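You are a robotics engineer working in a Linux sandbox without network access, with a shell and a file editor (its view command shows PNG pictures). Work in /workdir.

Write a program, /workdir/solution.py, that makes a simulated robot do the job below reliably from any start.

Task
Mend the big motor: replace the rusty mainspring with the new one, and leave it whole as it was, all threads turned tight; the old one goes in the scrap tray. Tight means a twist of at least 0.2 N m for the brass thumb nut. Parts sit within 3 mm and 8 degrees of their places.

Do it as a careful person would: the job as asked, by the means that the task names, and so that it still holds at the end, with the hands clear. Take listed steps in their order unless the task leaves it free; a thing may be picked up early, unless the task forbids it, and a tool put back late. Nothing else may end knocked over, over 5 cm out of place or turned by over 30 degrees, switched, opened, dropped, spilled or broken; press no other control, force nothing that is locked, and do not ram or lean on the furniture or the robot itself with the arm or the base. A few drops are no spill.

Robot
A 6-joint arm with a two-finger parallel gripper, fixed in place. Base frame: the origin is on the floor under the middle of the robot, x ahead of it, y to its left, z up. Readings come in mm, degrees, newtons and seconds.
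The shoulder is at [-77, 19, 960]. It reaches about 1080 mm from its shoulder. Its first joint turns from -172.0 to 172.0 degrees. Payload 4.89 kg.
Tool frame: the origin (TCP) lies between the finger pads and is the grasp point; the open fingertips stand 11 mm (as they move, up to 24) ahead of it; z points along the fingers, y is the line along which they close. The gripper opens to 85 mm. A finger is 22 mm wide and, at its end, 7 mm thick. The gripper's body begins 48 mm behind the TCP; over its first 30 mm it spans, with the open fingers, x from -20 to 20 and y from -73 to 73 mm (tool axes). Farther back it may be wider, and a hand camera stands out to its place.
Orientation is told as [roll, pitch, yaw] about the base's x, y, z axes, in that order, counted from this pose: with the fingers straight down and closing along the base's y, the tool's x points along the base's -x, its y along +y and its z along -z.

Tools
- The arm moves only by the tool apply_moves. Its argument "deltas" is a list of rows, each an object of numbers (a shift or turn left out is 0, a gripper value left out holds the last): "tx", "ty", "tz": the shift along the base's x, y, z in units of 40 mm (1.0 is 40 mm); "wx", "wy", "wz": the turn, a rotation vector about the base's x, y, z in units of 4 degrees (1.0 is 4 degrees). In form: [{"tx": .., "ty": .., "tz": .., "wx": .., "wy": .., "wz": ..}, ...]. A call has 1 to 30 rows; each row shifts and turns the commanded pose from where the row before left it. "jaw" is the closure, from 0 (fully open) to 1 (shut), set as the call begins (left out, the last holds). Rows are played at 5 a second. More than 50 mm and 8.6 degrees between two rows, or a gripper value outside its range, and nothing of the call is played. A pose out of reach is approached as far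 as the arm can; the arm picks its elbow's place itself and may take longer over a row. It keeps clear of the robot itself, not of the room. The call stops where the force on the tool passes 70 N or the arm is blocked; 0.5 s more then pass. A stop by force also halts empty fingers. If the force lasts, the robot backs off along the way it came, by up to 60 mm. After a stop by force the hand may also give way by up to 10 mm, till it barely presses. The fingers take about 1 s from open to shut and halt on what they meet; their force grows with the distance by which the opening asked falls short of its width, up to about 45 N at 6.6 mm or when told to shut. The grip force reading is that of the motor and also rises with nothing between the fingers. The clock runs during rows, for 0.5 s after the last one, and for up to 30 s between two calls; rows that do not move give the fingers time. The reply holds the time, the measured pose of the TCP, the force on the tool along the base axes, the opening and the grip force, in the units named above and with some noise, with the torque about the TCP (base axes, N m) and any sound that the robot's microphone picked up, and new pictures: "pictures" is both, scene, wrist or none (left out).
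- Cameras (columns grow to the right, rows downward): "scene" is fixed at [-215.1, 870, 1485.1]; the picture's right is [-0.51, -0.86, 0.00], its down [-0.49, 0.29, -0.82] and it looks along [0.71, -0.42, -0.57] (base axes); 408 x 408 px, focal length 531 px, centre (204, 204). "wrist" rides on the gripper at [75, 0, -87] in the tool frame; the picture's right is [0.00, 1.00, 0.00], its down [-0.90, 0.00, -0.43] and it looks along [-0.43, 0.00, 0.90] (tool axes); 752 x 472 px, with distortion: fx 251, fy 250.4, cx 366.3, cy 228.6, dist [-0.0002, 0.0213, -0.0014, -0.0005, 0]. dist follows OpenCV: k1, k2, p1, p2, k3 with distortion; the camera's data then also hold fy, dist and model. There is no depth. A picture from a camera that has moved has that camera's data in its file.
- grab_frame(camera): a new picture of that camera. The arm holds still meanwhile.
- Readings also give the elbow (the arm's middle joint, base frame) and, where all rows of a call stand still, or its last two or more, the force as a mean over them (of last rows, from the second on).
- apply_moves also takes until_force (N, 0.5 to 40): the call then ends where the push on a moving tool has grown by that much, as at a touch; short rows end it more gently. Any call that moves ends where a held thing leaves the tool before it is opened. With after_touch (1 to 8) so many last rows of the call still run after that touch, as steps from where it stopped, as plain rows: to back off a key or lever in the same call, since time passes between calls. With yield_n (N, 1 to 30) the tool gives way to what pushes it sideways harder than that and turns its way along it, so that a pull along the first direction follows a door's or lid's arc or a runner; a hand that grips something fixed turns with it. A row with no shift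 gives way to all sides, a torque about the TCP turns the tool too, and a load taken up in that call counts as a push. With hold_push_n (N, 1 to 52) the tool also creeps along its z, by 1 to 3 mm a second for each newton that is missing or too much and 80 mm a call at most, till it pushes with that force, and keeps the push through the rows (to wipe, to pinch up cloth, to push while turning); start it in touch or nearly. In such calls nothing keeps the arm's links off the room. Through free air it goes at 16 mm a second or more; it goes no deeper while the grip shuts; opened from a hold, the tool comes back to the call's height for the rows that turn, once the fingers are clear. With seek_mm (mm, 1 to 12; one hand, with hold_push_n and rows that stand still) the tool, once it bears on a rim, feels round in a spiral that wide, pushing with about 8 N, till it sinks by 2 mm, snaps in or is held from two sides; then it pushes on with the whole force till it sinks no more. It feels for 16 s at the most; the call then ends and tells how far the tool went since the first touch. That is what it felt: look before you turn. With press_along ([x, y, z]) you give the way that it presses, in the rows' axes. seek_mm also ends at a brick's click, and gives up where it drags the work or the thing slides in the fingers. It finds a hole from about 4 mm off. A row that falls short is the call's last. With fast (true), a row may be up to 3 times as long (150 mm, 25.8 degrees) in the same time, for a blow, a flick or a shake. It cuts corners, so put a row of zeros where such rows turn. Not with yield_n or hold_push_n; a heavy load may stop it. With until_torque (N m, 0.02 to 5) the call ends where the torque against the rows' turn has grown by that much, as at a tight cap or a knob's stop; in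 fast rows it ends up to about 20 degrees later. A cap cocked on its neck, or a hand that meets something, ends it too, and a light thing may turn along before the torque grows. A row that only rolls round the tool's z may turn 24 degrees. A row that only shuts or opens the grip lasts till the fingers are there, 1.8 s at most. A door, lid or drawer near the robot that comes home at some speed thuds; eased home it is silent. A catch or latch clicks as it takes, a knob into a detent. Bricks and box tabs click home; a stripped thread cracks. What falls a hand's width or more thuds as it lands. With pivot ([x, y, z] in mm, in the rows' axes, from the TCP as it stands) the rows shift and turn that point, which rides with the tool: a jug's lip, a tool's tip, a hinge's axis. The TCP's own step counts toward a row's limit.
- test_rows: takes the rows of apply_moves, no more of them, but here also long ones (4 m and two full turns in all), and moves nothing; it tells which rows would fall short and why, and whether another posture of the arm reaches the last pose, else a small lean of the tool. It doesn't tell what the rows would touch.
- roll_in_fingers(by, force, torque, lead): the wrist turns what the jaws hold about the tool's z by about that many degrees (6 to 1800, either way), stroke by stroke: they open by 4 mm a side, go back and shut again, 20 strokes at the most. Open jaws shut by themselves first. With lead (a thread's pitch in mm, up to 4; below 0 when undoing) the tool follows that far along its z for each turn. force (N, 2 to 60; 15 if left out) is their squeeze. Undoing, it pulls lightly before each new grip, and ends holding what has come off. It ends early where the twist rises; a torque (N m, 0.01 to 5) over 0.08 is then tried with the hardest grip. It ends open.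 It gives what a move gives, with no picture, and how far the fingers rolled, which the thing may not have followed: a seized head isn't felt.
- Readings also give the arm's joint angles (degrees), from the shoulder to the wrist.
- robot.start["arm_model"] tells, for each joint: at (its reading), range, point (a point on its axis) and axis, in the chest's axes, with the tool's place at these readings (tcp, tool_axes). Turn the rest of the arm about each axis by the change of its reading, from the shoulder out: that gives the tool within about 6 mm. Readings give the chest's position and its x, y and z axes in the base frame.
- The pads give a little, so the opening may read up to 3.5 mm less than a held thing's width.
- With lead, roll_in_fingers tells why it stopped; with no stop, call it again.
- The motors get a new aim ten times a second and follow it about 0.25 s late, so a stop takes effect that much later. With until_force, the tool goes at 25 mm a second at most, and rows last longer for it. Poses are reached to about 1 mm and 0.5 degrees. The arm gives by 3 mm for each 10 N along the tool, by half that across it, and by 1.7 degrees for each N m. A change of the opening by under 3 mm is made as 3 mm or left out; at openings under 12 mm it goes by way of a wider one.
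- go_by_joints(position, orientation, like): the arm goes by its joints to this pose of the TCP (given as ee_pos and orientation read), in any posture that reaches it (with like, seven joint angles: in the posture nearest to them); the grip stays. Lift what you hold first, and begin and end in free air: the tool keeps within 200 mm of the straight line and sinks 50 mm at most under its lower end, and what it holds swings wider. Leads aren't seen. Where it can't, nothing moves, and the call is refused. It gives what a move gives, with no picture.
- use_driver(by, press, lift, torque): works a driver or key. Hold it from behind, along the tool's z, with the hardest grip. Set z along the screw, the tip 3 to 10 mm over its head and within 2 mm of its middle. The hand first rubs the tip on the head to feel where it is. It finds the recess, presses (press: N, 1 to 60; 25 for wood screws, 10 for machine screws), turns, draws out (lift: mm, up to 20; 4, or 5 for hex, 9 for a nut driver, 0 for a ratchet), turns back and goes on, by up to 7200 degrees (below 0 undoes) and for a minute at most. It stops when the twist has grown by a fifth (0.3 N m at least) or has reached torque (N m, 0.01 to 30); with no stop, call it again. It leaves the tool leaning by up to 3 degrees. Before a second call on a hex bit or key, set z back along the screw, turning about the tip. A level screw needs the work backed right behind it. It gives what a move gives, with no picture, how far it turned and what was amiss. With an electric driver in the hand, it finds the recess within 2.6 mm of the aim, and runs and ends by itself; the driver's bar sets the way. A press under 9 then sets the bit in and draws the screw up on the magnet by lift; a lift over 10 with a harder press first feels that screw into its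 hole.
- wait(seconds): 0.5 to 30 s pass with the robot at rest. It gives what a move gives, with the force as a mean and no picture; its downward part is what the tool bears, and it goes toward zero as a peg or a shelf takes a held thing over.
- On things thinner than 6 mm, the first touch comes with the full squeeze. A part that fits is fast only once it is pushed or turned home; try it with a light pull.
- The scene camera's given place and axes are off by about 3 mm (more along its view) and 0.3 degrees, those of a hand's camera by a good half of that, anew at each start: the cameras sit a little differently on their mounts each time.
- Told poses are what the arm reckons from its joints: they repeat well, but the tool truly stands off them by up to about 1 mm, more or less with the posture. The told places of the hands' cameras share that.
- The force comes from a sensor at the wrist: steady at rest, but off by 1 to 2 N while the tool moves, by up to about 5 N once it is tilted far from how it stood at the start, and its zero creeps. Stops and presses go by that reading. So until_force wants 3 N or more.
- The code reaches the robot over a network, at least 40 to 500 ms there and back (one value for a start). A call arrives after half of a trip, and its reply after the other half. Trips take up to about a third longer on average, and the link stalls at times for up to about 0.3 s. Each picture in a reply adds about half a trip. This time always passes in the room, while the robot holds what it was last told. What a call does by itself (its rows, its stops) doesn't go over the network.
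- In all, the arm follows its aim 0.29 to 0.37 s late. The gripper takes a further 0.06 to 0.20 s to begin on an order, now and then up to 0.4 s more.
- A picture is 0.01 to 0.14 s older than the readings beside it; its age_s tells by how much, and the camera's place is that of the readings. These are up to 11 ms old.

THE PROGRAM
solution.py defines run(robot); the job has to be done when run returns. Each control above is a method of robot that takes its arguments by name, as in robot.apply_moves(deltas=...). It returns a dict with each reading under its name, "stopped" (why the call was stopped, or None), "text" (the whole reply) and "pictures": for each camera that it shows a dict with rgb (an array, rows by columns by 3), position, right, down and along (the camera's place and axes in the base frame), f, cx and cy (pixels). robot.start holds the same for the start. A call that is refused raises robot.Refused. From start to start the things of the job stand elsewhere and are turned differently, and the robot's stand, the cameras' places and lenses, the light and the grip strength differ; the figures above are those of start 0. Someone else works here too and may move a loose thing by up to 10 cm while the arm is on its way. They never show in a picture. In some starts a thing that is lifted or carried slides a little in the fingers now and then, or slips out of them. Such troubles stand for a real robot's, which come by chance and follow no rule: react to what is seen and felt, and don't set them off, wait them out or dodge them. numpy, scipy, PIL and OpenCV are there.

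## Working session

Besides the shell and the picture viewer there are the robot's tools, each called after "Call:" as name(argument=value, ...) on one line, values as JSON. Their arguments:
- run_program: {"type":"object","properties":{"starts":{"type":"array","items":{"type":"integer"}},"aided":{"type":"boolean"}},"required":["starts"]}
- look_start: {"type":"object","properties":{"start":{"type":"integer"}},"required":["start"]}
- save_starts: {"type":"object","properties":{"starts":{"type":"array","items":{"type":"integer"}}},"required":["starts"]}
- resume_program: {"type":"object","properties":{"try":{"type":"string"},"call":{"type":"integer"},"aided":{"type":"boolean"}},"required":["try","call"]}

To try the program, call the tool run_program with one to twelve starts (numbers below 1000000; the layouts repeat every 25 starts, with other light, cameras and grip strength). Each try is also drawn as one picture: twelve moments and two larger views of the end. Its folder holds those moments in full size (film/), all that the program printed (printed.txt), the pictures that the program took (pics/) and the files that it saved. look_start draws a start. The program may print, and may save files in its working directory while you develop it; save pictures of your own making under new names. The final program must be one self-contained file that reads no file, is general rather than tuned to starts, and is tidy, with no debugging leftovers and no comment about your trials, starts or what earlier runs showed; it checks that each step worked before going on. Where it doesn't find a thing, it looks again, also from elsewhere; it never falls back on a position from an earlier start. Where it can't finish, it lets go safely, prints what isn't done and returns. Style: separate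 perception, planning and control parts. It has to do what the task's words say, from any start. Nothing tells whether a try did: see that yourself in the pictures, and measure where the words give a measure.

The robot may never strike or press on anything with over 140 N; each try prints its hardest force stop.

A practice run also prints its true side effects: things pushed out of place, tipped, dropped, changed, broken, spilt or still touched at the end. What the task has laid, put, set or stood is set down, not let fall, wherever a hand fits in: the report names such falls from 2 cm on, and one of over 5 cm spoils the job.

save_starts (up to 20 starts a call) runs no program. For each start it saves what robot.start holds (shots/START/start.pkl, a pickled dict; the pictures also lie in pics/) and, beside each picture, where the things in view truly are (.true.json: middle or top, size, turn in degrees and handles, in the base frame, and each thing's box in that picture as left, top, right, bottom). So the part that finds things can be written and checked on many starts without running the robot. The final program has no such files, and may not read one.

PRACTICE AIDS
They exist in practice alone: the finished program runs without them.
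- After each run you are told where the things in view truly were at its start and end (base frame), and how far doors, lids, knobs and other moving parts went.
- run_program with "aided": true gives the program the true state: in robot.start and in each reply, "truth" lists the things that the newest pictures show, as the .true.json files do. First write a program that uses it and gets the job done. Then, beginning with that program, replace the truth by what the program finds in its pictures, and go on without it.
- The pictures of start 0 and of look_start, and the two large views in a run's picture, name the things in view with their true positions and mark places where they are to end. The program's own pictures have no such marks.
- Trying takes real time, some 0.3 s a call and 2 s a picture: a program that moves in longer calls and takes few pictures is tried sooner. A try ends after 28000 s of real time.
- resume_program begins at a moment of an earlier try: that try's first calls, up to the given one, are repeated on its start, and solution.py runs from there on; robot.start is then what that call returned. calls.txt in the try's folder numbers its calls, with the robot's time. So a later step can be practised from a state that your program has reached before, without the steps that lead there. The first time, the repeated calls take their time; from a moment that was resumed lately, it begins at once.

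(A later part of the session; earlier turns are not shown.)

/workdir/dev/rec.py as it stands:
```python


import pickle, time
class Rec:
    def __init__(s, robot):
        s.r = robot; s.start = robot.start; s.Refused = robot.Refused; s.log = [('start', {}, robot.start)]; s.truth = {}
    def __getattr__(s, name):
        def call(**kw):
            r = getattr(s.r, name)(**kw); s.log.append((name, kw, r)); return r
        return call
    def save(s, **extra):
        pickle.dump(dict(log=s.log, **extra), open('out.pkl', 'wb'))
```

```bash
cd /workdir && ls && wc -l src/*.py && cat build.sh
```

```text
__pycache__
build.sh
crop.py
dev
ed.py
exp.py
lib0.py
mkset.py
mount0.npy
o1
o2
pics
runs
set.pkl
shots
solution.py
src
src_018
start0
sum.sh
t1.py
t10.py
t11.py
t12.py
t13.py
t14.py
t15.py
t16.py
t2.py
t3.py
t4.py
t5.py
t6.py
t7.py
t8.py
t9.py
tmap.py
tools.py
vis0.py
  184 src/a_parts.py
  496 src/b_see.py
  289 src/c_plan.py
  160 src/d_arm.py
  516 src/e_job.py
 1645 total
#!/bin/bash
cd /workdir; cat src/[a-e]_*.py > solution.py
if [ -n "$1" ]; then cat dev/rec.py >> solution.py; for f in "$@"; do cat dev/$f.py >> solution.py; done; fi
python3 -m py_compile solution.py
```

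```bash
cd /workdir && cat src/a_parts.py src/b_see.py
```

```text
"""Mend the big clockwork motor: strip it, swap the mainspring, and build it up again.

Lengths are in mm and angles in degrees. The file has five parts: the things of the job, perception,
planning, control, and the job itself. The motor's own frame lies on the bench under its middle, with
its first axis along the top plate, pointing away from the winding knob.
"""
from dataclasses import dataclass, replace

import cv2
import numpy as np
from scipy import ndimage
from scipy.optimize import least_squares, minimize
from scipy.signal import fftconvolve
from scipy.spatial.transform import Rotation

UP = np.array([0.0, 0.0, 1.0])


class Trouble(Exception):
    """A step did not work out."""


class Dropped(Trouble):
    """The fingers lost a part, at about this place."""

    def __init__(self, part, place):
        super().__init__(f"the {part.name} slipped out of the fingers")
        self.part, self.place = part, place


def heading(yaw):
    return np.array([np.cos(np.radians(yaw)), np.sin(np.radians(yaw)), 0.0])


def bearing(vector):
    return float(np.degrees(np.arctan2(vector[1], vector[0])))


def wrap(angle, period=360.0):
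    return (angle + period / 2) % period - period / 2


def flat(vector):
    return float(np.hypot(vector[0], vector[1]))


def at_height(point, z):
    return np.array([point[0], point[1], z], float)


def unit(vector):
    return vector / max(np.linalg.norm(vector), 1e-9)


def turn(axis, angle):
    return Rotation.from_euler(axis, angle, degrees=True).as_matrix()


@dataclass(frozen=True, eq=False)
class Place:
    """Where an upright thing stands: the middle of its foot, and its turn about the vertical."""
    foot: np.ndarray
    yaw: float = 0.0

    def point(self, along=0.0, across=0.0, up=0.0):
        return self.foot + along * heading(self.yaw) + across * heading(self.yaw + 90) + up * UP


@dataclass(frozen=True, eq=False)
class Lie:
    """How a round thing lies, upright or not: its middle, and its axis from foot to top."""
    middle: np.ndarray
    axis: np.ndarray

    @property
    def tilt(self):
        return float(np.degrees(np.arctan2(flat(self.axis), self.axis[2])))


# ======================================================================================================
# The things of the job
# ======================================================================================================

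@dataclass(frozen=True, eq=False)
class Edge:
    """A level edge of a thing: its height over the foot, and points on it with their outward normals."""
    height: float
    points: np.ndarray
    normals: np.ndarray
    weight: float = 1.0
    blur: float = 0.0
    near_side: bool = False


def circles(height, radius, centres=((0.0, 0.0),), **details):
    angles = np.linspace(0, 2 * np.pi, int(24 * radius) + 24, endpoint=False)
    ring = np.column_stack([np.cos(angles), np.sin(angles)])
    points = np.concatenate([np.asarray(centre) + radius * ring for centre in centres])
    return Edge(height, points, np.tile(ring, (len(centres), 1)), **details)


def sides(height, axis, distance, stretch, **details):
    """Two straight edges that face along an axis at that distance, each stretch mirrored about the axis."""
    steps = np.arange(*stretch, 0.25)
    points = np.array([(side * distance, end * step) for side in (-1, 1) for end in (-1, 1) for step in steps])
    normals = np.sign(points) * (1, 0)
    order = [axis, 1 - axis]
    return Edge(height, points[:, order], normals[:, order], **details)


@dataclass(frozen=True, eq=False)
class Part:
    """A part that comes off the motor. Heights are counted from its own foot unless they say otherwise."""
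    name: str
    edges: tuple
    clear_score: float   # how well its edges fit at the least when it is in plain view
    colour: str
    steps: tuple         # of a round part: radius, bottom and top of each cylinder that it is made of ...
    bores: tuple         # ... radius and height of each open end of its bore ...
    rests: tuple         # ... and the tilts at which it can lie on the bench
    radius: float        # of the room that it takes on the bench
    height: float
    width: float         # between the fingers
    tips: float          # height of the fingertips in the grasp
    along: float         # its place in the motor's frame ...
    seat: float          # ... the height of its foot there, over the bench ...
    entries: tuple       # ... the heights at which its foot meets the tip of a post ...
    drive: float = 0.0   # ... and how far it must be screwed or pressed down from where it comes to rest


ARBOR, PIN, STUD = -24.0, 12.5, 63.5
MOTOR_SIZE = (170.0, 104.0)
PLATE_SIZE, PLATE_TOP = (152.0, 50.8), 58.0
PLATE_HOLES = np.array([[(i - 5.5) * 12.7, (j - 1.5) * 12.7] for i in range(12) for j in range(4)])
TRAY_SIZE, TRAY_FLOOR, TRAY_HEIGHT = (115.0, 100.0), 4.0, 24.0

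HOLE = (circles(0.0, 2.05),)
BASE = (sides(9.0, 0, 84.7, (36, 48)), sides(9.0, 1, 51.7, (0, 80)))
PLATE_KEY = (circles(11.8, 3.2, [(ARBOR, 0)]), circles(11.8, 2.8, [(PIN, 0)]))

KNOB = Part("winding knob", (circles(17.4, 14.0), circles(0.0, 14.4, weight=0.5, blur=0.5, near_side=True)),
            clear_score=0.55, colour="black",
            steps=((14.6, 0.0, 15.1), (13.2, 15.1, 19.1)), bores=((2.0, 0.0),), rests=(0, 90, 180),
            radius=15.0, height=19.2, width=30.0, tips=3.0, along=ARBOR, seat=62.0, entries=(76.0,), drive=3.0)
NUTS = tuple(Part(name, (circles(12.9, 11.9, blur=0.5), circles(12.9, 3.2)),
                  clear_score=0.54, colour="brass",
                  steps=((7.0, 0.0, 4.0), (12.3, 4.0, 13.0)), bores=((3.2, 0.0), (3.2, 13.0)), rests=(0, 90, 180),
                  radius=12.5, height=12.9, width=24.8, tips=2.0, along=along, seat=58.0, entries=(67.0,), drive=6.0)
             for name, along in (("first thumb nut", -STUD), ("second thumb nut", STUD)))
PLATE = Part("top plate", (circles(11.8, 2.05, PLATE_HOLES), sides(12.0, 0, 76.0, (0, 23), weight=0.25),
                           sides(12.0, 1, 25.4, (0, 74), weight=0.25)),
             clear_score=0.5, colour="green", steps=(), bores=(), rests=(),
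             radius=80.0, height=12.0, width=50.7, tips=1.5, along=0.0, seat=46.0, entries=(66.0, 57.0))
RATCHET = Part("ratchet wheel", (circles(18.9, 8.0), circles(19.7, 3.5)),
               clear_score=0.48, colour="steel",
               steps=((12.9, 0.0, 5.9), (7.7, 5.9, 19.5)), bores=((3.2, 0.0), (3.2, 19.5)), rests=(0, 111, 180),
               radius=14.0, height=19.7, width=16.0, tips=8.0, along=ARBOR, seat=33.7, entries=(76.0,))
WHEEL = Part("train wheel", (circles(36.9, 7.0, weight=0.5), circles(37.7, 2.95), circles(23.5, 20.4, blur=0.7)),
             clear_score=0.45, colour="brass",
             steps=((7.9, 0.0, 19.5), (20.9, 19.5, 23.2), (6.8, 23.2, 37.3)),
             bores=((2.9, 0.0), (2.9, 37.3)), rests=(0, 57, 135, 180),
             radius=21.5, height=37.7, width=13.9, tips=24.5, along=PIN, seat=15.7, entries=(62.0,))
OLD_SPRING = Part("rusty mainspring", (circles(18.0, 25.6), circles(18.0, 5.2), circles(18.0, 3.1)),
                  clear_score=0.55, colour="rust",
                  steps=((29.0, 0.0, 3.5), (25.8, 3.5, 18.0)), bores=((3.1, 0.0), (3.1, 18.0)), rests=(0, 180),
                  radius=30.0, height=18.2, width=52.0, tips=5.0, along=ARBOR, seat=15.7, entries=(76.0,))
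NEW_SPRING = replace(OLD_SPRING, name="new mainspring", clear_score=0.62, colour="blue",
                     edges=(circles(18.1, 24.4), circles(17.5, 6.1), circles(18.1, 3.5)))
STACK = (KNOB, *NUTS, PLATE, RATCHET, WHEEL)    # what has to come off to get at the mainspring, in that order


def footprint(part):
    return PLATE_SIZE if part is PLATE else part.radius


def extent(part, lie, direction):
    """How far a round part reaches from its middle in a direction."""
    along = lie.axis @ direction
    return max((z - part.height / 2) * along + radius * np.sqrt(max(1 - along ** 2, 0))
               for radius, *ends in part.steps for z in ends)


def underside(part, lie):
    return lie.middle[..., 2] - extent(part, lie, -UP)

# ======================================================================================================
# Perception
# ======================================================================================================

ALPHA = 0.5
SIGMA = 1.2
FINGER_ROW = 262    # above this row the hand camera's picture is free of the fingers


class View:
    """A picture with its camera. The mount is the camera's true shift and turn from its told place."""

    def __init__(self, picture, mount=(0, 0, 0, 0, 0, 0)):
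        self.rgb = picture["rgb"]
        self.told_origin = np.asarray(picture["position"], float)
        self.told_axes = np.column_stack([picture["right"], picture["down"], picture["along"]])
        self.focal = np.array([picture["f"], picture.get("fy", picture["f"])])
        self.centre = np.array([picture["cx"], picture["cy"]])
        self.distortion = np.asarray(picture.get("dist", np.zeros(5)), float)
        self.remount(mount)

    def remount(self, mount):
        self.origin = self.told_origin + self.told_axes @ mount[:3]
        self.axes = self.told_axes @ Rotation.from_rotvec(mount[3:6], degrees=True).as_matrix()

    def project(self, points):
        local = (np.asarray(points, float) - self.origin) @ self.axes
        depth = np.maximum(local[..., 2], 1.0)
        x, y = local[..., 0] / depth, local[..., 1] / depth
        k1, k2, p1, p2, k3 = self.distortion
        r2 = np.minimum(x * x + y * y, 9.0)
        gain = 1 + r2 * (k1 + r2 * (k2 + r2 * k3))
        bent = np.stack([x * gain + 2 * p1 * x * y + p2 * (r2 + 2 * x * x),
                         y * gain + 2 * p2 * x * y + p1 * (r2 + 2 * y * y)], -1)
        return bent * self.focal + self.centre

    def pixel_size(self, point):
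        return float((point - self.origin) @ self.axes[:, 2] / self.focal[0])

    def behind(self, point, z):
        """Where the line of sight through a point meets this height."""
        return self.origin + (point - self.origin) * (z - self.origin[2]) / (point[2] - self.origin[2])

    def plan_view(self, grid, last_row=None, image=None):
        """The picture, or another in its stead, laid onto a level grid; and the cells shown above a row."""
        pixels = self.project(grid.points()).astype(np.float32)
        rows, columns = self.rgb.shape[:2]
        shown = ((pixels >= 1) & (pixels <= (columns - 2, (last_row or rows) - 2))).all(-1)
        plan = cv2.remap(self.rgb if image is None else image, pixels[..., 0], pixels[..., 1], cv2.INTER_CUBIC,
                         borderMode=cv2.BORDER_REPLICATE)
        return plan.astype(np.float32), shown


@dataclass(frozen=True, eq=False)
class Grid:
    """Square cells on a level plane; half counts the cells from the middle to each side."""
    middle: np.ndarray
    half: int
    cell: float

    def point(self, column, row):
        column, row = np.broadcast_arrays(column, row)
        return self.middle + self.cell * np.stack([column - self.half, row - self.half, 0 * row], -1)

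    def points(self):
        cells = np.arange(2 * self.half + 1)
        return self.point(cells[None, :], cells[:, None])

    def cells(self, points):
        return (np.asarray(points)[..., :2] - self.middle[:2]) / self.cell + self.half

    def covered(self, place, size):
        """The cells under a thing: size is its length and width, or the radius of a round one."""
        local = (self.points() - place.foot)[..., :2] @ turn("z", place.yaw)[:2, :2]
        if np.ndim(size):
            return (np.abs(local) <= np.divide(size, 2)).all(-1)
        return np.linalg.norm(local, axis=-1) <= size


# ---- Edges -------------------------------------------------------------------------------------------

def edge_directions(image, sigma):
    """Each cell's edge normal as a complex number of twice its angle, near unit size on a clear edge."""
    smooth = cv2.GaussianBlur(np.sqrt(image + 4), (0, 0), sigma)
    slope = (cv2.Sobel(smooth, cv2.CV_32F, 1, 0) + 1j * cv2.Sobel(smooth, cv2.CV_32F, 0, 1)) * (sigma / 8)
    doubled = (slope * slope).sum(-1)
    size = np.abs(doubled)
    return doubled / ((size + 0.03) ** 0.75 * (size + 1.0) ** 0.25)


def stamp(points, normals, half):
    """A kernel that sums how well edge directions agree with these normals at these offsets, in cells."""
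    kernel = np.zeros((2 * half + 1, 2 * half + 1), np.complex64)
    values = agreement_weights(normals)
    corner, share = np.divmod(points + half, 1.0)
    for step in ((0, 0), (0, 1), (1, 0), (1, 1)):
        columns, rows = (corner + step).astype(int).T
        np.add.at(kernel, (rows, columns), values * np.where(step, share, 1 - share).prod(1))
    return kernel[::-1, ::-1]


def agreement_weights(normals):
    """Each normal counts by its length."""
    lengths = np.hypot(*normals.T) + 1e-9
    return (normals[:, 0] - 1j * normals[:, 1]) ** 2 / lengths / lengths.sum()


def edge_template(edge, yaw, to_camera, grid):
    rotation = turn("z", yaw)[:2, :2]
    points, normals = edge.points @ rotation.T, edge.normals @ rotation.T
    if edge.near_side:
        facing = normals @ to_camera[:2] >= 0.3 * flat(to_camera)
        points, normals = points[facing], normals[facing]
    return stamp(points / grid.cell, normals, grid.half)


def edge_scorer(view, edges, grid, last_row=None):
    """A function of the yaw that tells how well the edges fit (0 to 1) with the foot in each cell."""
    layers = []
    for edge in edges:
        layer = Grid(grid.middle + edge.height * UP, int(np.hypot(*edge.points.T).max() / grid.cell) + 4, grid.cell)
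        image, shown = view.plan_view(replace(layer, half=layer.half + grid.half), last_row)
        sigma = np.hypot(0.7 * max(view.pixel_size(layer.middle), grid.cell), edge.blur) / grid.cell
        layers.append((edge, layer, edge_directions(image, sigma) * shown))

    def scores(yaw):
        fits = [fftconvolve(directions, edge_template(edge, yaw, view.origin - layer.middle, layer), "valid").real
                for edge, layer, directions in layers]
        return np.average(fits, axis=0, weights=[edge.weight for edge in edges])

    return scores


def vertex(before, at, after):
    """Where the parabola through three evenly spaced values peaks, from the middle one."""
    bend = before - 2 * at + after
    return float(np.clip(0.5 * (before - after) / bend, -1, 1)) if bend < 0 else 0.0


def summit(scores, grid):
    row, column = np.unravel_index(np.argmax(scores), scores.shape)
    if not (0 < row < 2 * grid.half and 0 < column < 2 * grid.half):
        return grid.point(column, row), 0.0
    point = grid.point(column + vertex(*scores[row, column - 1:column + 2]),
                       row + vertex(*scores[row - 1:row + 2, column]))
    return point, float(scores[row, column])


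def match(view, edges, place, search, cell=0.25, swing=0.0, last_row=None):
    """The place near the given one at which the edges fit best, and how well they do."""
< truncated lines 336-406 >
...ture shows nothing but the bench, and the cells that it shows at all.

    A wooden floor may have nearly the bench's colour, so any sharp change of colour counts as not bare.
    """
    image, shown = view.plan_view(grid, FINGER_ROW)
    tints = tint(cv2.morphologyEx(image, cv2.MORPH_CLOSE, disc(10 / grid.cell)), 3.0 / grid.cell)
    near = shown & (np.linalg.norm(grid.points()[..., :2] - view.origin[:2], axis=-1) < 260)
    bright = near & (tints[..., 2] >= np.median(tints[near][:, 2]))
    red, blue, light = np.moveaxis(tints - np.median(tints[bright], axis=0), -1, 0)
    like = (red / 0.2) ** 2 + (blue / 0.3) ** 2 + (np.minimum(light, 0) / 0.7) ** 2 < 1
    change = np.hypot(*np.gradient(red - blue, grid.cell))
    lines, count = ndimage.label(change > 0.016, np.ones((3, 3)))
    sharp = np.r_[False, ndimage.maximum(change, lines, np.arange(1, count + 1)) > 0.03]
    return like & ~sharp[lines] & shown, shown


def bench_edges(bare, seen, grid):
    """The long straight borders of the bare cells, each as its outward normal and its offset along that."""
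    border = bare & ndimage.binary_dilation(seen & ~bare)
    lines = cv2.HoughLines(border.astype(np.uint8), 2, np.radians(0.5), int(330 / grid.cell))
    edges = []
    for distance, angle in [] if lines is None else lines[:, 0]:
        normal = np.array([np.cos(angle), np.sin(angle)])
        away = (distance - grid.half * normal.sum()) * grid.cell
        normal *= np.sign(away)
        if abs(away) > 90 and all(normal @ other < 0.9 for other, _ in edges):
            edges.append((normal, normal @ grid.middle[:2] + abs(away)))
    return edges


def sight_tray(view, around, tolerance=1.0):
    """The scrap tray's place, if the picture shows a red patch of its size."""
    for patch in patches(view, "red", Grid(around + TRAY_HEIGHT * UP, 330, 1.5), TRAY_SIZE, FINGER_ROW, tolerance):
        return Place(at_height(patch.foot, around[2]), patch.yaw)
    return None


# ---- Loose parts -------------------------------------------------------------------------------------

def fit_plate(view, guess):
    """The top plate's place and score. Its holes repeat, so the fit moves on while a neighbour is better."""
    for _ in range(10):
        before, (guess, _) = guess, match(view, PLATE.edges, guess, 20.0, cell=0.6, swing=5.0)
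        if flat(guess.foot - before.foot) < 6:
            break
    return match(view, PLATE.edges, guess, 1.5, cell=0.25, swing=0.9)


def sight_part(view, part, guess, search, between_fingers=False):
    """The part's place, if it is seen upright near the guess."""
    place, score = fit_plate(view, guess) if part is PLATE else match(view, part.edges, guess, search)
    if between_fingers:
        return place if score > 0.6 * part.clear_score else None
    return place if score > part.clear_score and has_colour(view, part, place) else None


def plate_way_round(view, place):
    """The top plate's place, turned end for end if its holes for the arbor and the pin say so."""
    ends = [place, Place(place.foot, place.yaw + 180)]
    return max(ends, key=lambda end: match(view, PLATE_KEY, end, 0.8)[1])


def likely_places(view, part, grid):
    """Where in a wide view the part may stand, the likeliest place first."""
    if part is PLATE:
        found = patches(view, "green", replace(grid, middle=grid.middle + part.height * UP), PLATE_SIZE)
        return [Place(patch.foot - part.height * UP, patch.yaw) for patch in found]
    scores = edge_scorer(view, part.edges, grid, FINGER_ROW)(0.0)
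    peaks = (scores == ndimage.maximum_filter(scores, int(20 / grid.cell))) & (scores > 0.45 * part.clear_score)
    found = [Place(grid.point(column, row)) for row, column in np.argwhere(peaks)[np.argsort(-scores[peaks])]]
    return [place for place in found if has_colour(view, part, place)]


# ---- Parts that have fallen --------------------------------------------------------------------------

def new_things(before, after, grid, known):
    """Points at which two views from one pose differ, other than by the known (part, place) pairs.

    The poses never quite agree, so the old picture is tried both fixed to the bench and fixed to the hand.
    """
    image, shown = after.plan_view(grid)
    olds = [tint(old) for old, _ in (before.plan_view(grid), after.plan_view(grid, image=before.rgb))]
    new = tint(image)
    new -= np.median((new - olds[0])[shown], axis=0)
    slack = disc(4 / grid.cell)
    excess = [np.maximum(new - cv2.dilate(old, slack), cv2.erode(old, slack) - new).clip(0) for old in olds]
    changed = shown & (np.linalg.norm(np.divide(excess, (0.07, 0.14, 0.5)), axis=-1).min(0) > 1)
    for part, place in known:
        for height in np.linspace(0, part.height, 3):
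            cast = Place(after.behind(place.point(up=height), grid.middle[2]), place.yaw)
            changed &= ~grid.covered(cast, np.add(footprint(part), 5))
    changed = cv2.morphologyEx(changed.astype(np.uint8), cv2.MORPH_OPEN, disc(6 / grid.cell))
    changed = cv2.morphologyEx(changed, cv2.MORPH_CLOSE, disc(12 / grid.cell))
    _, _, boxes, middles = cv2.connectedComponentsWithStats(changed)
    return [grid.point(*middle) for middle, box in zip(middles[1:], boxes[1:]) if 80 < box[4] * grid.cell ** 2 < 6000]


def outline(part, slant):
    """The edges of a round part that show to an eye on its y side, at this angle from its axis (radians).

    They are its rims and the streaks of light along its flanks, and come as points a millimetre apart,
    counted from the part's middle, with their directions.
    """
    points, directions = [], []
    rims = [(radius, z) for radius, *ends in part.steps for z in ends]
    rims = [rim for last, rim in zip([(0, 0)] + rims, rims) if flat(np.subtract(rim, last)) > 2]
    for radius, z in rims + 3 * list(part.bores):
        angles = np.arange(0, 2 * np.pi, 1 / radius)
        points += [np.column_stack([radius * np.cos(angles), radius * np.sin(angles), z + 0 * angles])]
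        directions += [np.column_stack([-np.sin(angles), np.cos(angles), 0 * angles])]
    flanks = [(radius * np.cos(angle), radius * np.sin(angle), z) for radius, bottom, top in part.steps
              for angle in np.linspace(0, np.pi, 6) for z in np.arange(bottom + 0.5, top)]
    points, directions = np.concatenate(points + [flanks]), np.concatenate(directions + [[UP] * len(flanks)])
    x, y, z = points.T
    sine, cosine = np.sin(slant) + 1e-6, np.cos(slant) + 1e-6
    hidden = np.zeros(len(points), bool)
    for radius, bottom, top in part.steps:
        enter, leave = np.sort([(bottom + 0.2 - z) / cosine, (top - 0.2 - z) / cosine], axis=0)
        nearest = np.clip(-y / sine, np.maximum(enter, 0), leave)
        hidden |= (leave > 0) & (np.hypot(x, y + nearest * sine) < radius - 0.2)
    return points[~hidden] - part.height / 2 * UP, directions[~hidden]


def drawn_outline(view, part, lie):
    """The pixels and normals of a round part's edges in a view, and a weight that grows with their length."""
    to_eye = unit(view.origin - lie.middle)
    side = unit(np.cross(to_eye + 1e-6, lie.axis))
    axes = np.array([side, np.cross(lie.axis, side), lie.axis])
    points, directions = outline(part, np.arccos(np.clip(to_eye @ lie.axis, -1, 1)))
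    pixels = view.project(lie.middle + points @ axes)
    along = view.project(lie.middle + (points + 0.1 * directions) @ axes) - pixels
    return pixels, along[:, ::-1] * (1, -1), (np.hypot(*along.T).sum() * view.pixel_size(lie.middle) / (1.6 * part.radius)) ** ALPHA


def trial_axes(part):
    """Directions all over the sphere, with those among them at which the part rests on the bench."""
    tilts = sorted({*part.rests, *range(12, 180, 13)})
    return [turn("yz", (tilt, yaw)) @ UP for tilt in tilts
            for yaw in np.linspace(0, 360, int(30 * np.sin(np.radians(tilt))) + 1, endpoint=False)]


class LieFinder:
    """Fits a round part's outline to several views of it, on a bench at that level."""

    def __init__(self, views, part, level):
        self.views, self.part, self.level = views, part, level
        images = [view.rgb.astype(np.float32) for view in views]
        self.fields = [edge_directions(image, 0.9) for image in images]
        self.lights = [tint(image, 3.0)[..., 2] - usual_light(view) for image, view in zip(images, views)]

    def bright_as_it_should_be(self, middles):
        light = np.mean([ndimage.map_coordinates(light, view.project(middles).T[::-1], order=1)
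                         for view, light in zip(self.views, self.lights)], axis=0)
        return {"brass": light > -0.9, "black": light < -0.4}.get(self.part.colour, True)

    def likelihood(self, lie):
        """How likely a lie is: most of all at rest on the bench, least of all sunk into it."""
        gap = underside(self.part, lie) - self.level
        unrest = (gap / 2.5) ** 2 + min(abs(lie.tilt - rest) / 10 for rest in self.part.rests) ** 2
        return np.interp(gap, (-8, -2), (0.5, 1.0)) * (0.85 + 0.15 * np.exp(-unrest))

    def rough_lies(self, middles):
        """For each direction of the part's axis, the best of the given middles: (score, lie) pairs."""
        part, around, windows = self.part, middles.mean(0), []
        for view in self.views:
            centre = view.project(around)
            offsets = np.round(view.project(middles) - centre).astype(int)
            reach = np.abs(offsets).max()
            half = int(1.6 * np.hypot(part.radius, part.height / 2) / view.pixel_size(around)) + 3
            crop = cv2.getRectSubPix(view.rgb, (2 * (reach + half) + 1,) * 2, tuple(centre), patchType=cv2.CV_32F)
            windows.append((view, centre, half, edge_directions(crop, SIGMA), tuple((offsets + reach).T[::-1])))
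        plausible, found = self.bright_as_it_should_be(middles), []
        for axis in trial_axes(part):
            scores = 0
            for view, centre, half, directions, cells in windows:
                pixels, normals, weight = drawn_outline(view, part, Lie(around, axis))
                scores += weight * fftconvolve(directions, stamp(pixels - centre, normals, half), "valid").real[cells]
            scores *= plausible * self.likelihood(Lie(middles, axis)) / len(windows)
            found.append((scores.max(), Lie(middles[np.argmax(scores)], axis)))
        return found

    def score(self, lie):
        fits = []
        for view, field in zip(self.views, self.fields):
            pixels, normals, weight = drawn_outline(view, self.part, lie)
            fits.append(weight * ndimage.map_coordinates(field, pixels.T[::-1], order=1) @ agreement_weights(normals))
        return float(np.mean(fits).real * self.likelihood(lie) * np.all(self.bright_as_it_should_be(lie.middle[None])))

    def refine(self, rough):
        across = np.linalg.svd(rough.axis[None])[2][1:]

        def lie_for(state):
            return Lie(rough.middle + state[:3], unit(rough.axis + state[3:] @ across / 15))

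        options = {"initial_simplex": np.vstack([np.zeros(5), 1.2 * np.eye(5)]), "xatol": 0.1, "fatol": 0.002}
        best = minimize(lambda state: -self.score(lie_for(state)), np.zeros(5), method="Nelder-Mead", options=options)
        return lie_for(best.x)

    def find_near(self, line):
        """How the part lies, if the views show it near a line, given as points from the bench upward."""
        span = np.arange(-1, 1.01, 0.05) * (10 + 0.6 * self.part.radius)
        middles = (line[:, None] + [(x, y, 0) for x in span for y in span]).reshape(-1, 3)
        starts = []
        for layer in np.array_split(middles, 2):
            taken = []
            for _, lie in sorted(self.rough_lies(layer), key=lambda found: -found[0]):
                if len(taken) < 7 and all(lie.axis @ other.axis < 0.8 for other in taken):
                    taken.append(lie)
            starts += taken
        lie = max(map(self.refine, starts), key=self.score)
        return lie if self.score(lie) > 0.18 else None


# ---- The motor and the camera's mount ----------------------------------------------------------------

def sight_motor(view, guess):
    """The whole motor's place from one view above it, if its top plate is seen near the guess."""
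    top = Place(guess.point(up=PLATE_TOP), guess.yaw)
    for patch in patches(view, "green", Grid(top.foot, 160, 1.0), PLATE_SIZE) + [top]:
        start = Place(patch.foot - PLATE.height * UP, patch.yaw)
        plate, score = match(view, PLATE.edges, start, 22.0, cell=0.7, swing=10.0)
        if score > 0.25:
            ends = [Place(plate.foot - PLATE.seat * UP, plate.yaw + half_turn) for half_turn in (0, 180)]
            knobs = [match(view, KNOB.edges, Place(end.point(ARBOR, 0, KNOB.seat)), 4.0)[1] for end in ends]
            return ends[int(np.argmax(knobs))]
    return None


def sight_base(view, guess):
    """The place of the motor's base from a view straight above it, whatever parts are on it."""
    for search, swing in ((5.0, 2.0), (110.0, 30.0)):
        rough, _ = match(view, BASE, guess, search, cell=0.6 + search / 100, swing=swing)
        place, score = match(view, BASE, rough, 1.5, cell=0.25, swing=0.9)
        if score > 0.35:
            return place
    return None


def fit_mount(views, motor):
    """The hand camera's mount and the motor's place that best explain the top plate's holes.

    Upright views cannot tell the camera's height on the hand from the bench's, so it is left as told.
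    """
    holes = [hole for hole in PLATE_HOLES
             if np.hypot(abs(hole[0]) - STUD, hole[1]) > 15 and np.hypot(hole[0] - ARBOR, hole[1]) > 18]
    along_hand = UP @ views[0].told_axes

    def hole_points(state):
        place = Place(state[6:9], state[9])
        return np.array([place.point(*hole, PLATE_TOP - 0.2) for hole in holes])

    def misses(state, seen):
        points = hole_points(state)
        for view in views:
            view.remount(state)
        return np.concatenate([view.project(points[found]) - pixels for view, (found, pixels) in zip(views, seen)])

    def costs(state, seen, scale):
        miss = misses(state, seen)
        tempered = miss / (1 + (miss ** 2).sum(1, keepdims=True) / scale ** 2) ** 0.4
        return np.r_[tempered.ravel(), state[:3] / 5, state[3:6] / 0.2, 10 * state[:3] @ along_hand]

    state = np.r_[np.zeros(6), motor.foot, motor.yaw]
    for search in (5.0, 2.0, 1.2):
        seen = []
        for view in views:
            view.remount(state)
            fits = [match(view, HOLE, Place(point), search, cell=0.2) for point in hole_points(state)]
            found = [i for i, (_, score) in enumerate(fits) if score > 0.3]
            seen.append((found, view.project(np.reshape([fits[i][0].foot for i in found], (-1, 3)))))
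        state = least_squares(costs, state, args=(seen, 0.4 * search)).x
    if np.sum(np.hypot(*misses(state, seen).T) < 0.7) < 10 * len(views):
        raise Trouble("the top plate's holes were not seen clearly")
    return state[:6], Place(state[6:9], state[9])
```

```bash
cd /workdir && sed -n 148,225p src/b_see.py
```

```text
def match(view, edges, place, search, cell=0.25, swing=0.0, last_row=None):
    """The place near the given one at which the edges fit best, and how well they do."""
    grid = Grid(place.foot, int(search / cell) + 1, cell)
    scorer = edge_scorer(view, edges, grid, last_row)
    step = 1.2 * cell
    yaws = place.yaw + step * np.arange(-np.ceil(swing / step), np.ceil(swing / step) + 1)
    fits = [summit(scorer(yaw), grid) for yaw in yaws]
    scores = [score for _, score in fits]
    best = int(np.argmax(scores))
    if not 0 < best < len(yaws) - 1:
        return Place(fits[best][0], yaws[best]), scores[best]
    yaw = yaws[best] + step * vertex(*scores[best - 1:best + 2])
    foot, score = summit(scorer(yaw), grid)
    return Place(foot, yaw), score


# ---- Colours -----------------------------------------------------------------------------------------

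def tint(image, sigma=0.8):
    """Red and blue against green, and the brightness, all as logarithms."""
    red, green, blue = np.moveaxis(np.log(np.maximum(cv2.GaussianBlur(image, (0, 0), sigma), 0) + 6), -1, 0)
    return np.stack([red - green, blue - green, green], -1)


def tint_around(view, point, inner, outer):
    """The middling tint in a level ring around a point."""
    grid = Grid(point, 24, outer / 24)
    distance = np.linalg.norm(grid.points() - point, axis=-1)
    return np.median(tint(view.plan_view(grid)[0])[(distance >= inner) & (distance <= outer)], axis=0)


def usual_light(view):
    return np.log(np.median(view.rgb[:FINGER_ROW, :, 1]) + 6)


def disc(diameter):
    return cv2.getStructuringElement(cv2.MORPH_ELLIPSE, (int(diameter) | 1,) * 2)


def patches(view, colour, grid, size, last_row=None, tolerance=1.0):
    """Green or red patches that are about as large as the given box, the best fitting first."""
    image, shown = view.plan_view(grid, last_row)
    red, blue, _ = np.moveaxis(tint(image), -1, 0)
    mask = (red < -0.1) & (blue < 0.03) if colour == "green" else (red > 0.45) & (blue > -0.3)
    mask = cv2.morphologyEx((mask & shown).astype(np.uint8), cv2.MORPH_OPEN, disc(3))
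    mask = cv2.morphologyEx(mask, cv2.MORPH_CLOSE, disc(12 / grid.cell))
    found = []
    for outline in cv2.findContours(mask, cv2.RETR_EXTERNAL, cv2.CHAIN_APPROX_SIMPLE)[0]:
        middle, box, angle = cv2.minAreaRect(outline)
        misfit = np.abs(np.log((np.sort(box)[::-1] + 1) * grid.cell / size)).sum()
        if misfit < tolerance:
            found.append((misfit, Place(grid.point(*middle), angle + (90 if box[1] > box[0] else 0))))
    return [place for _, place in sorted(found, key=lambda item: item[0])]


def has_colour(view, part, place):
    """Whether the top of a part in that place would show the right colour."""
    red, blue, light = tint_around(view, place.point(up=part.height), 4, min(part.width / 2 - 1, 22))
    if part.colour == "black":
        return light < usual_light(view) - 0.25 and blue > -0.25
    if part.colour == "steel":
        return red - blue < 0.4
    if part.colour == "blue":
        return blue > red
    if part.colour == "rust":
        return red > blue + 0.15
    return True


# ---- The bench ---------------------------------------------------------------------------------------

def bare_bench(view, grid):
    """The cells in which the picture shows nothing but the bench, and the cells that it shows at all.

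    A wooden floor may have nearly the bench's colour, so any sharp change of colour counts as not bare.
    """
```

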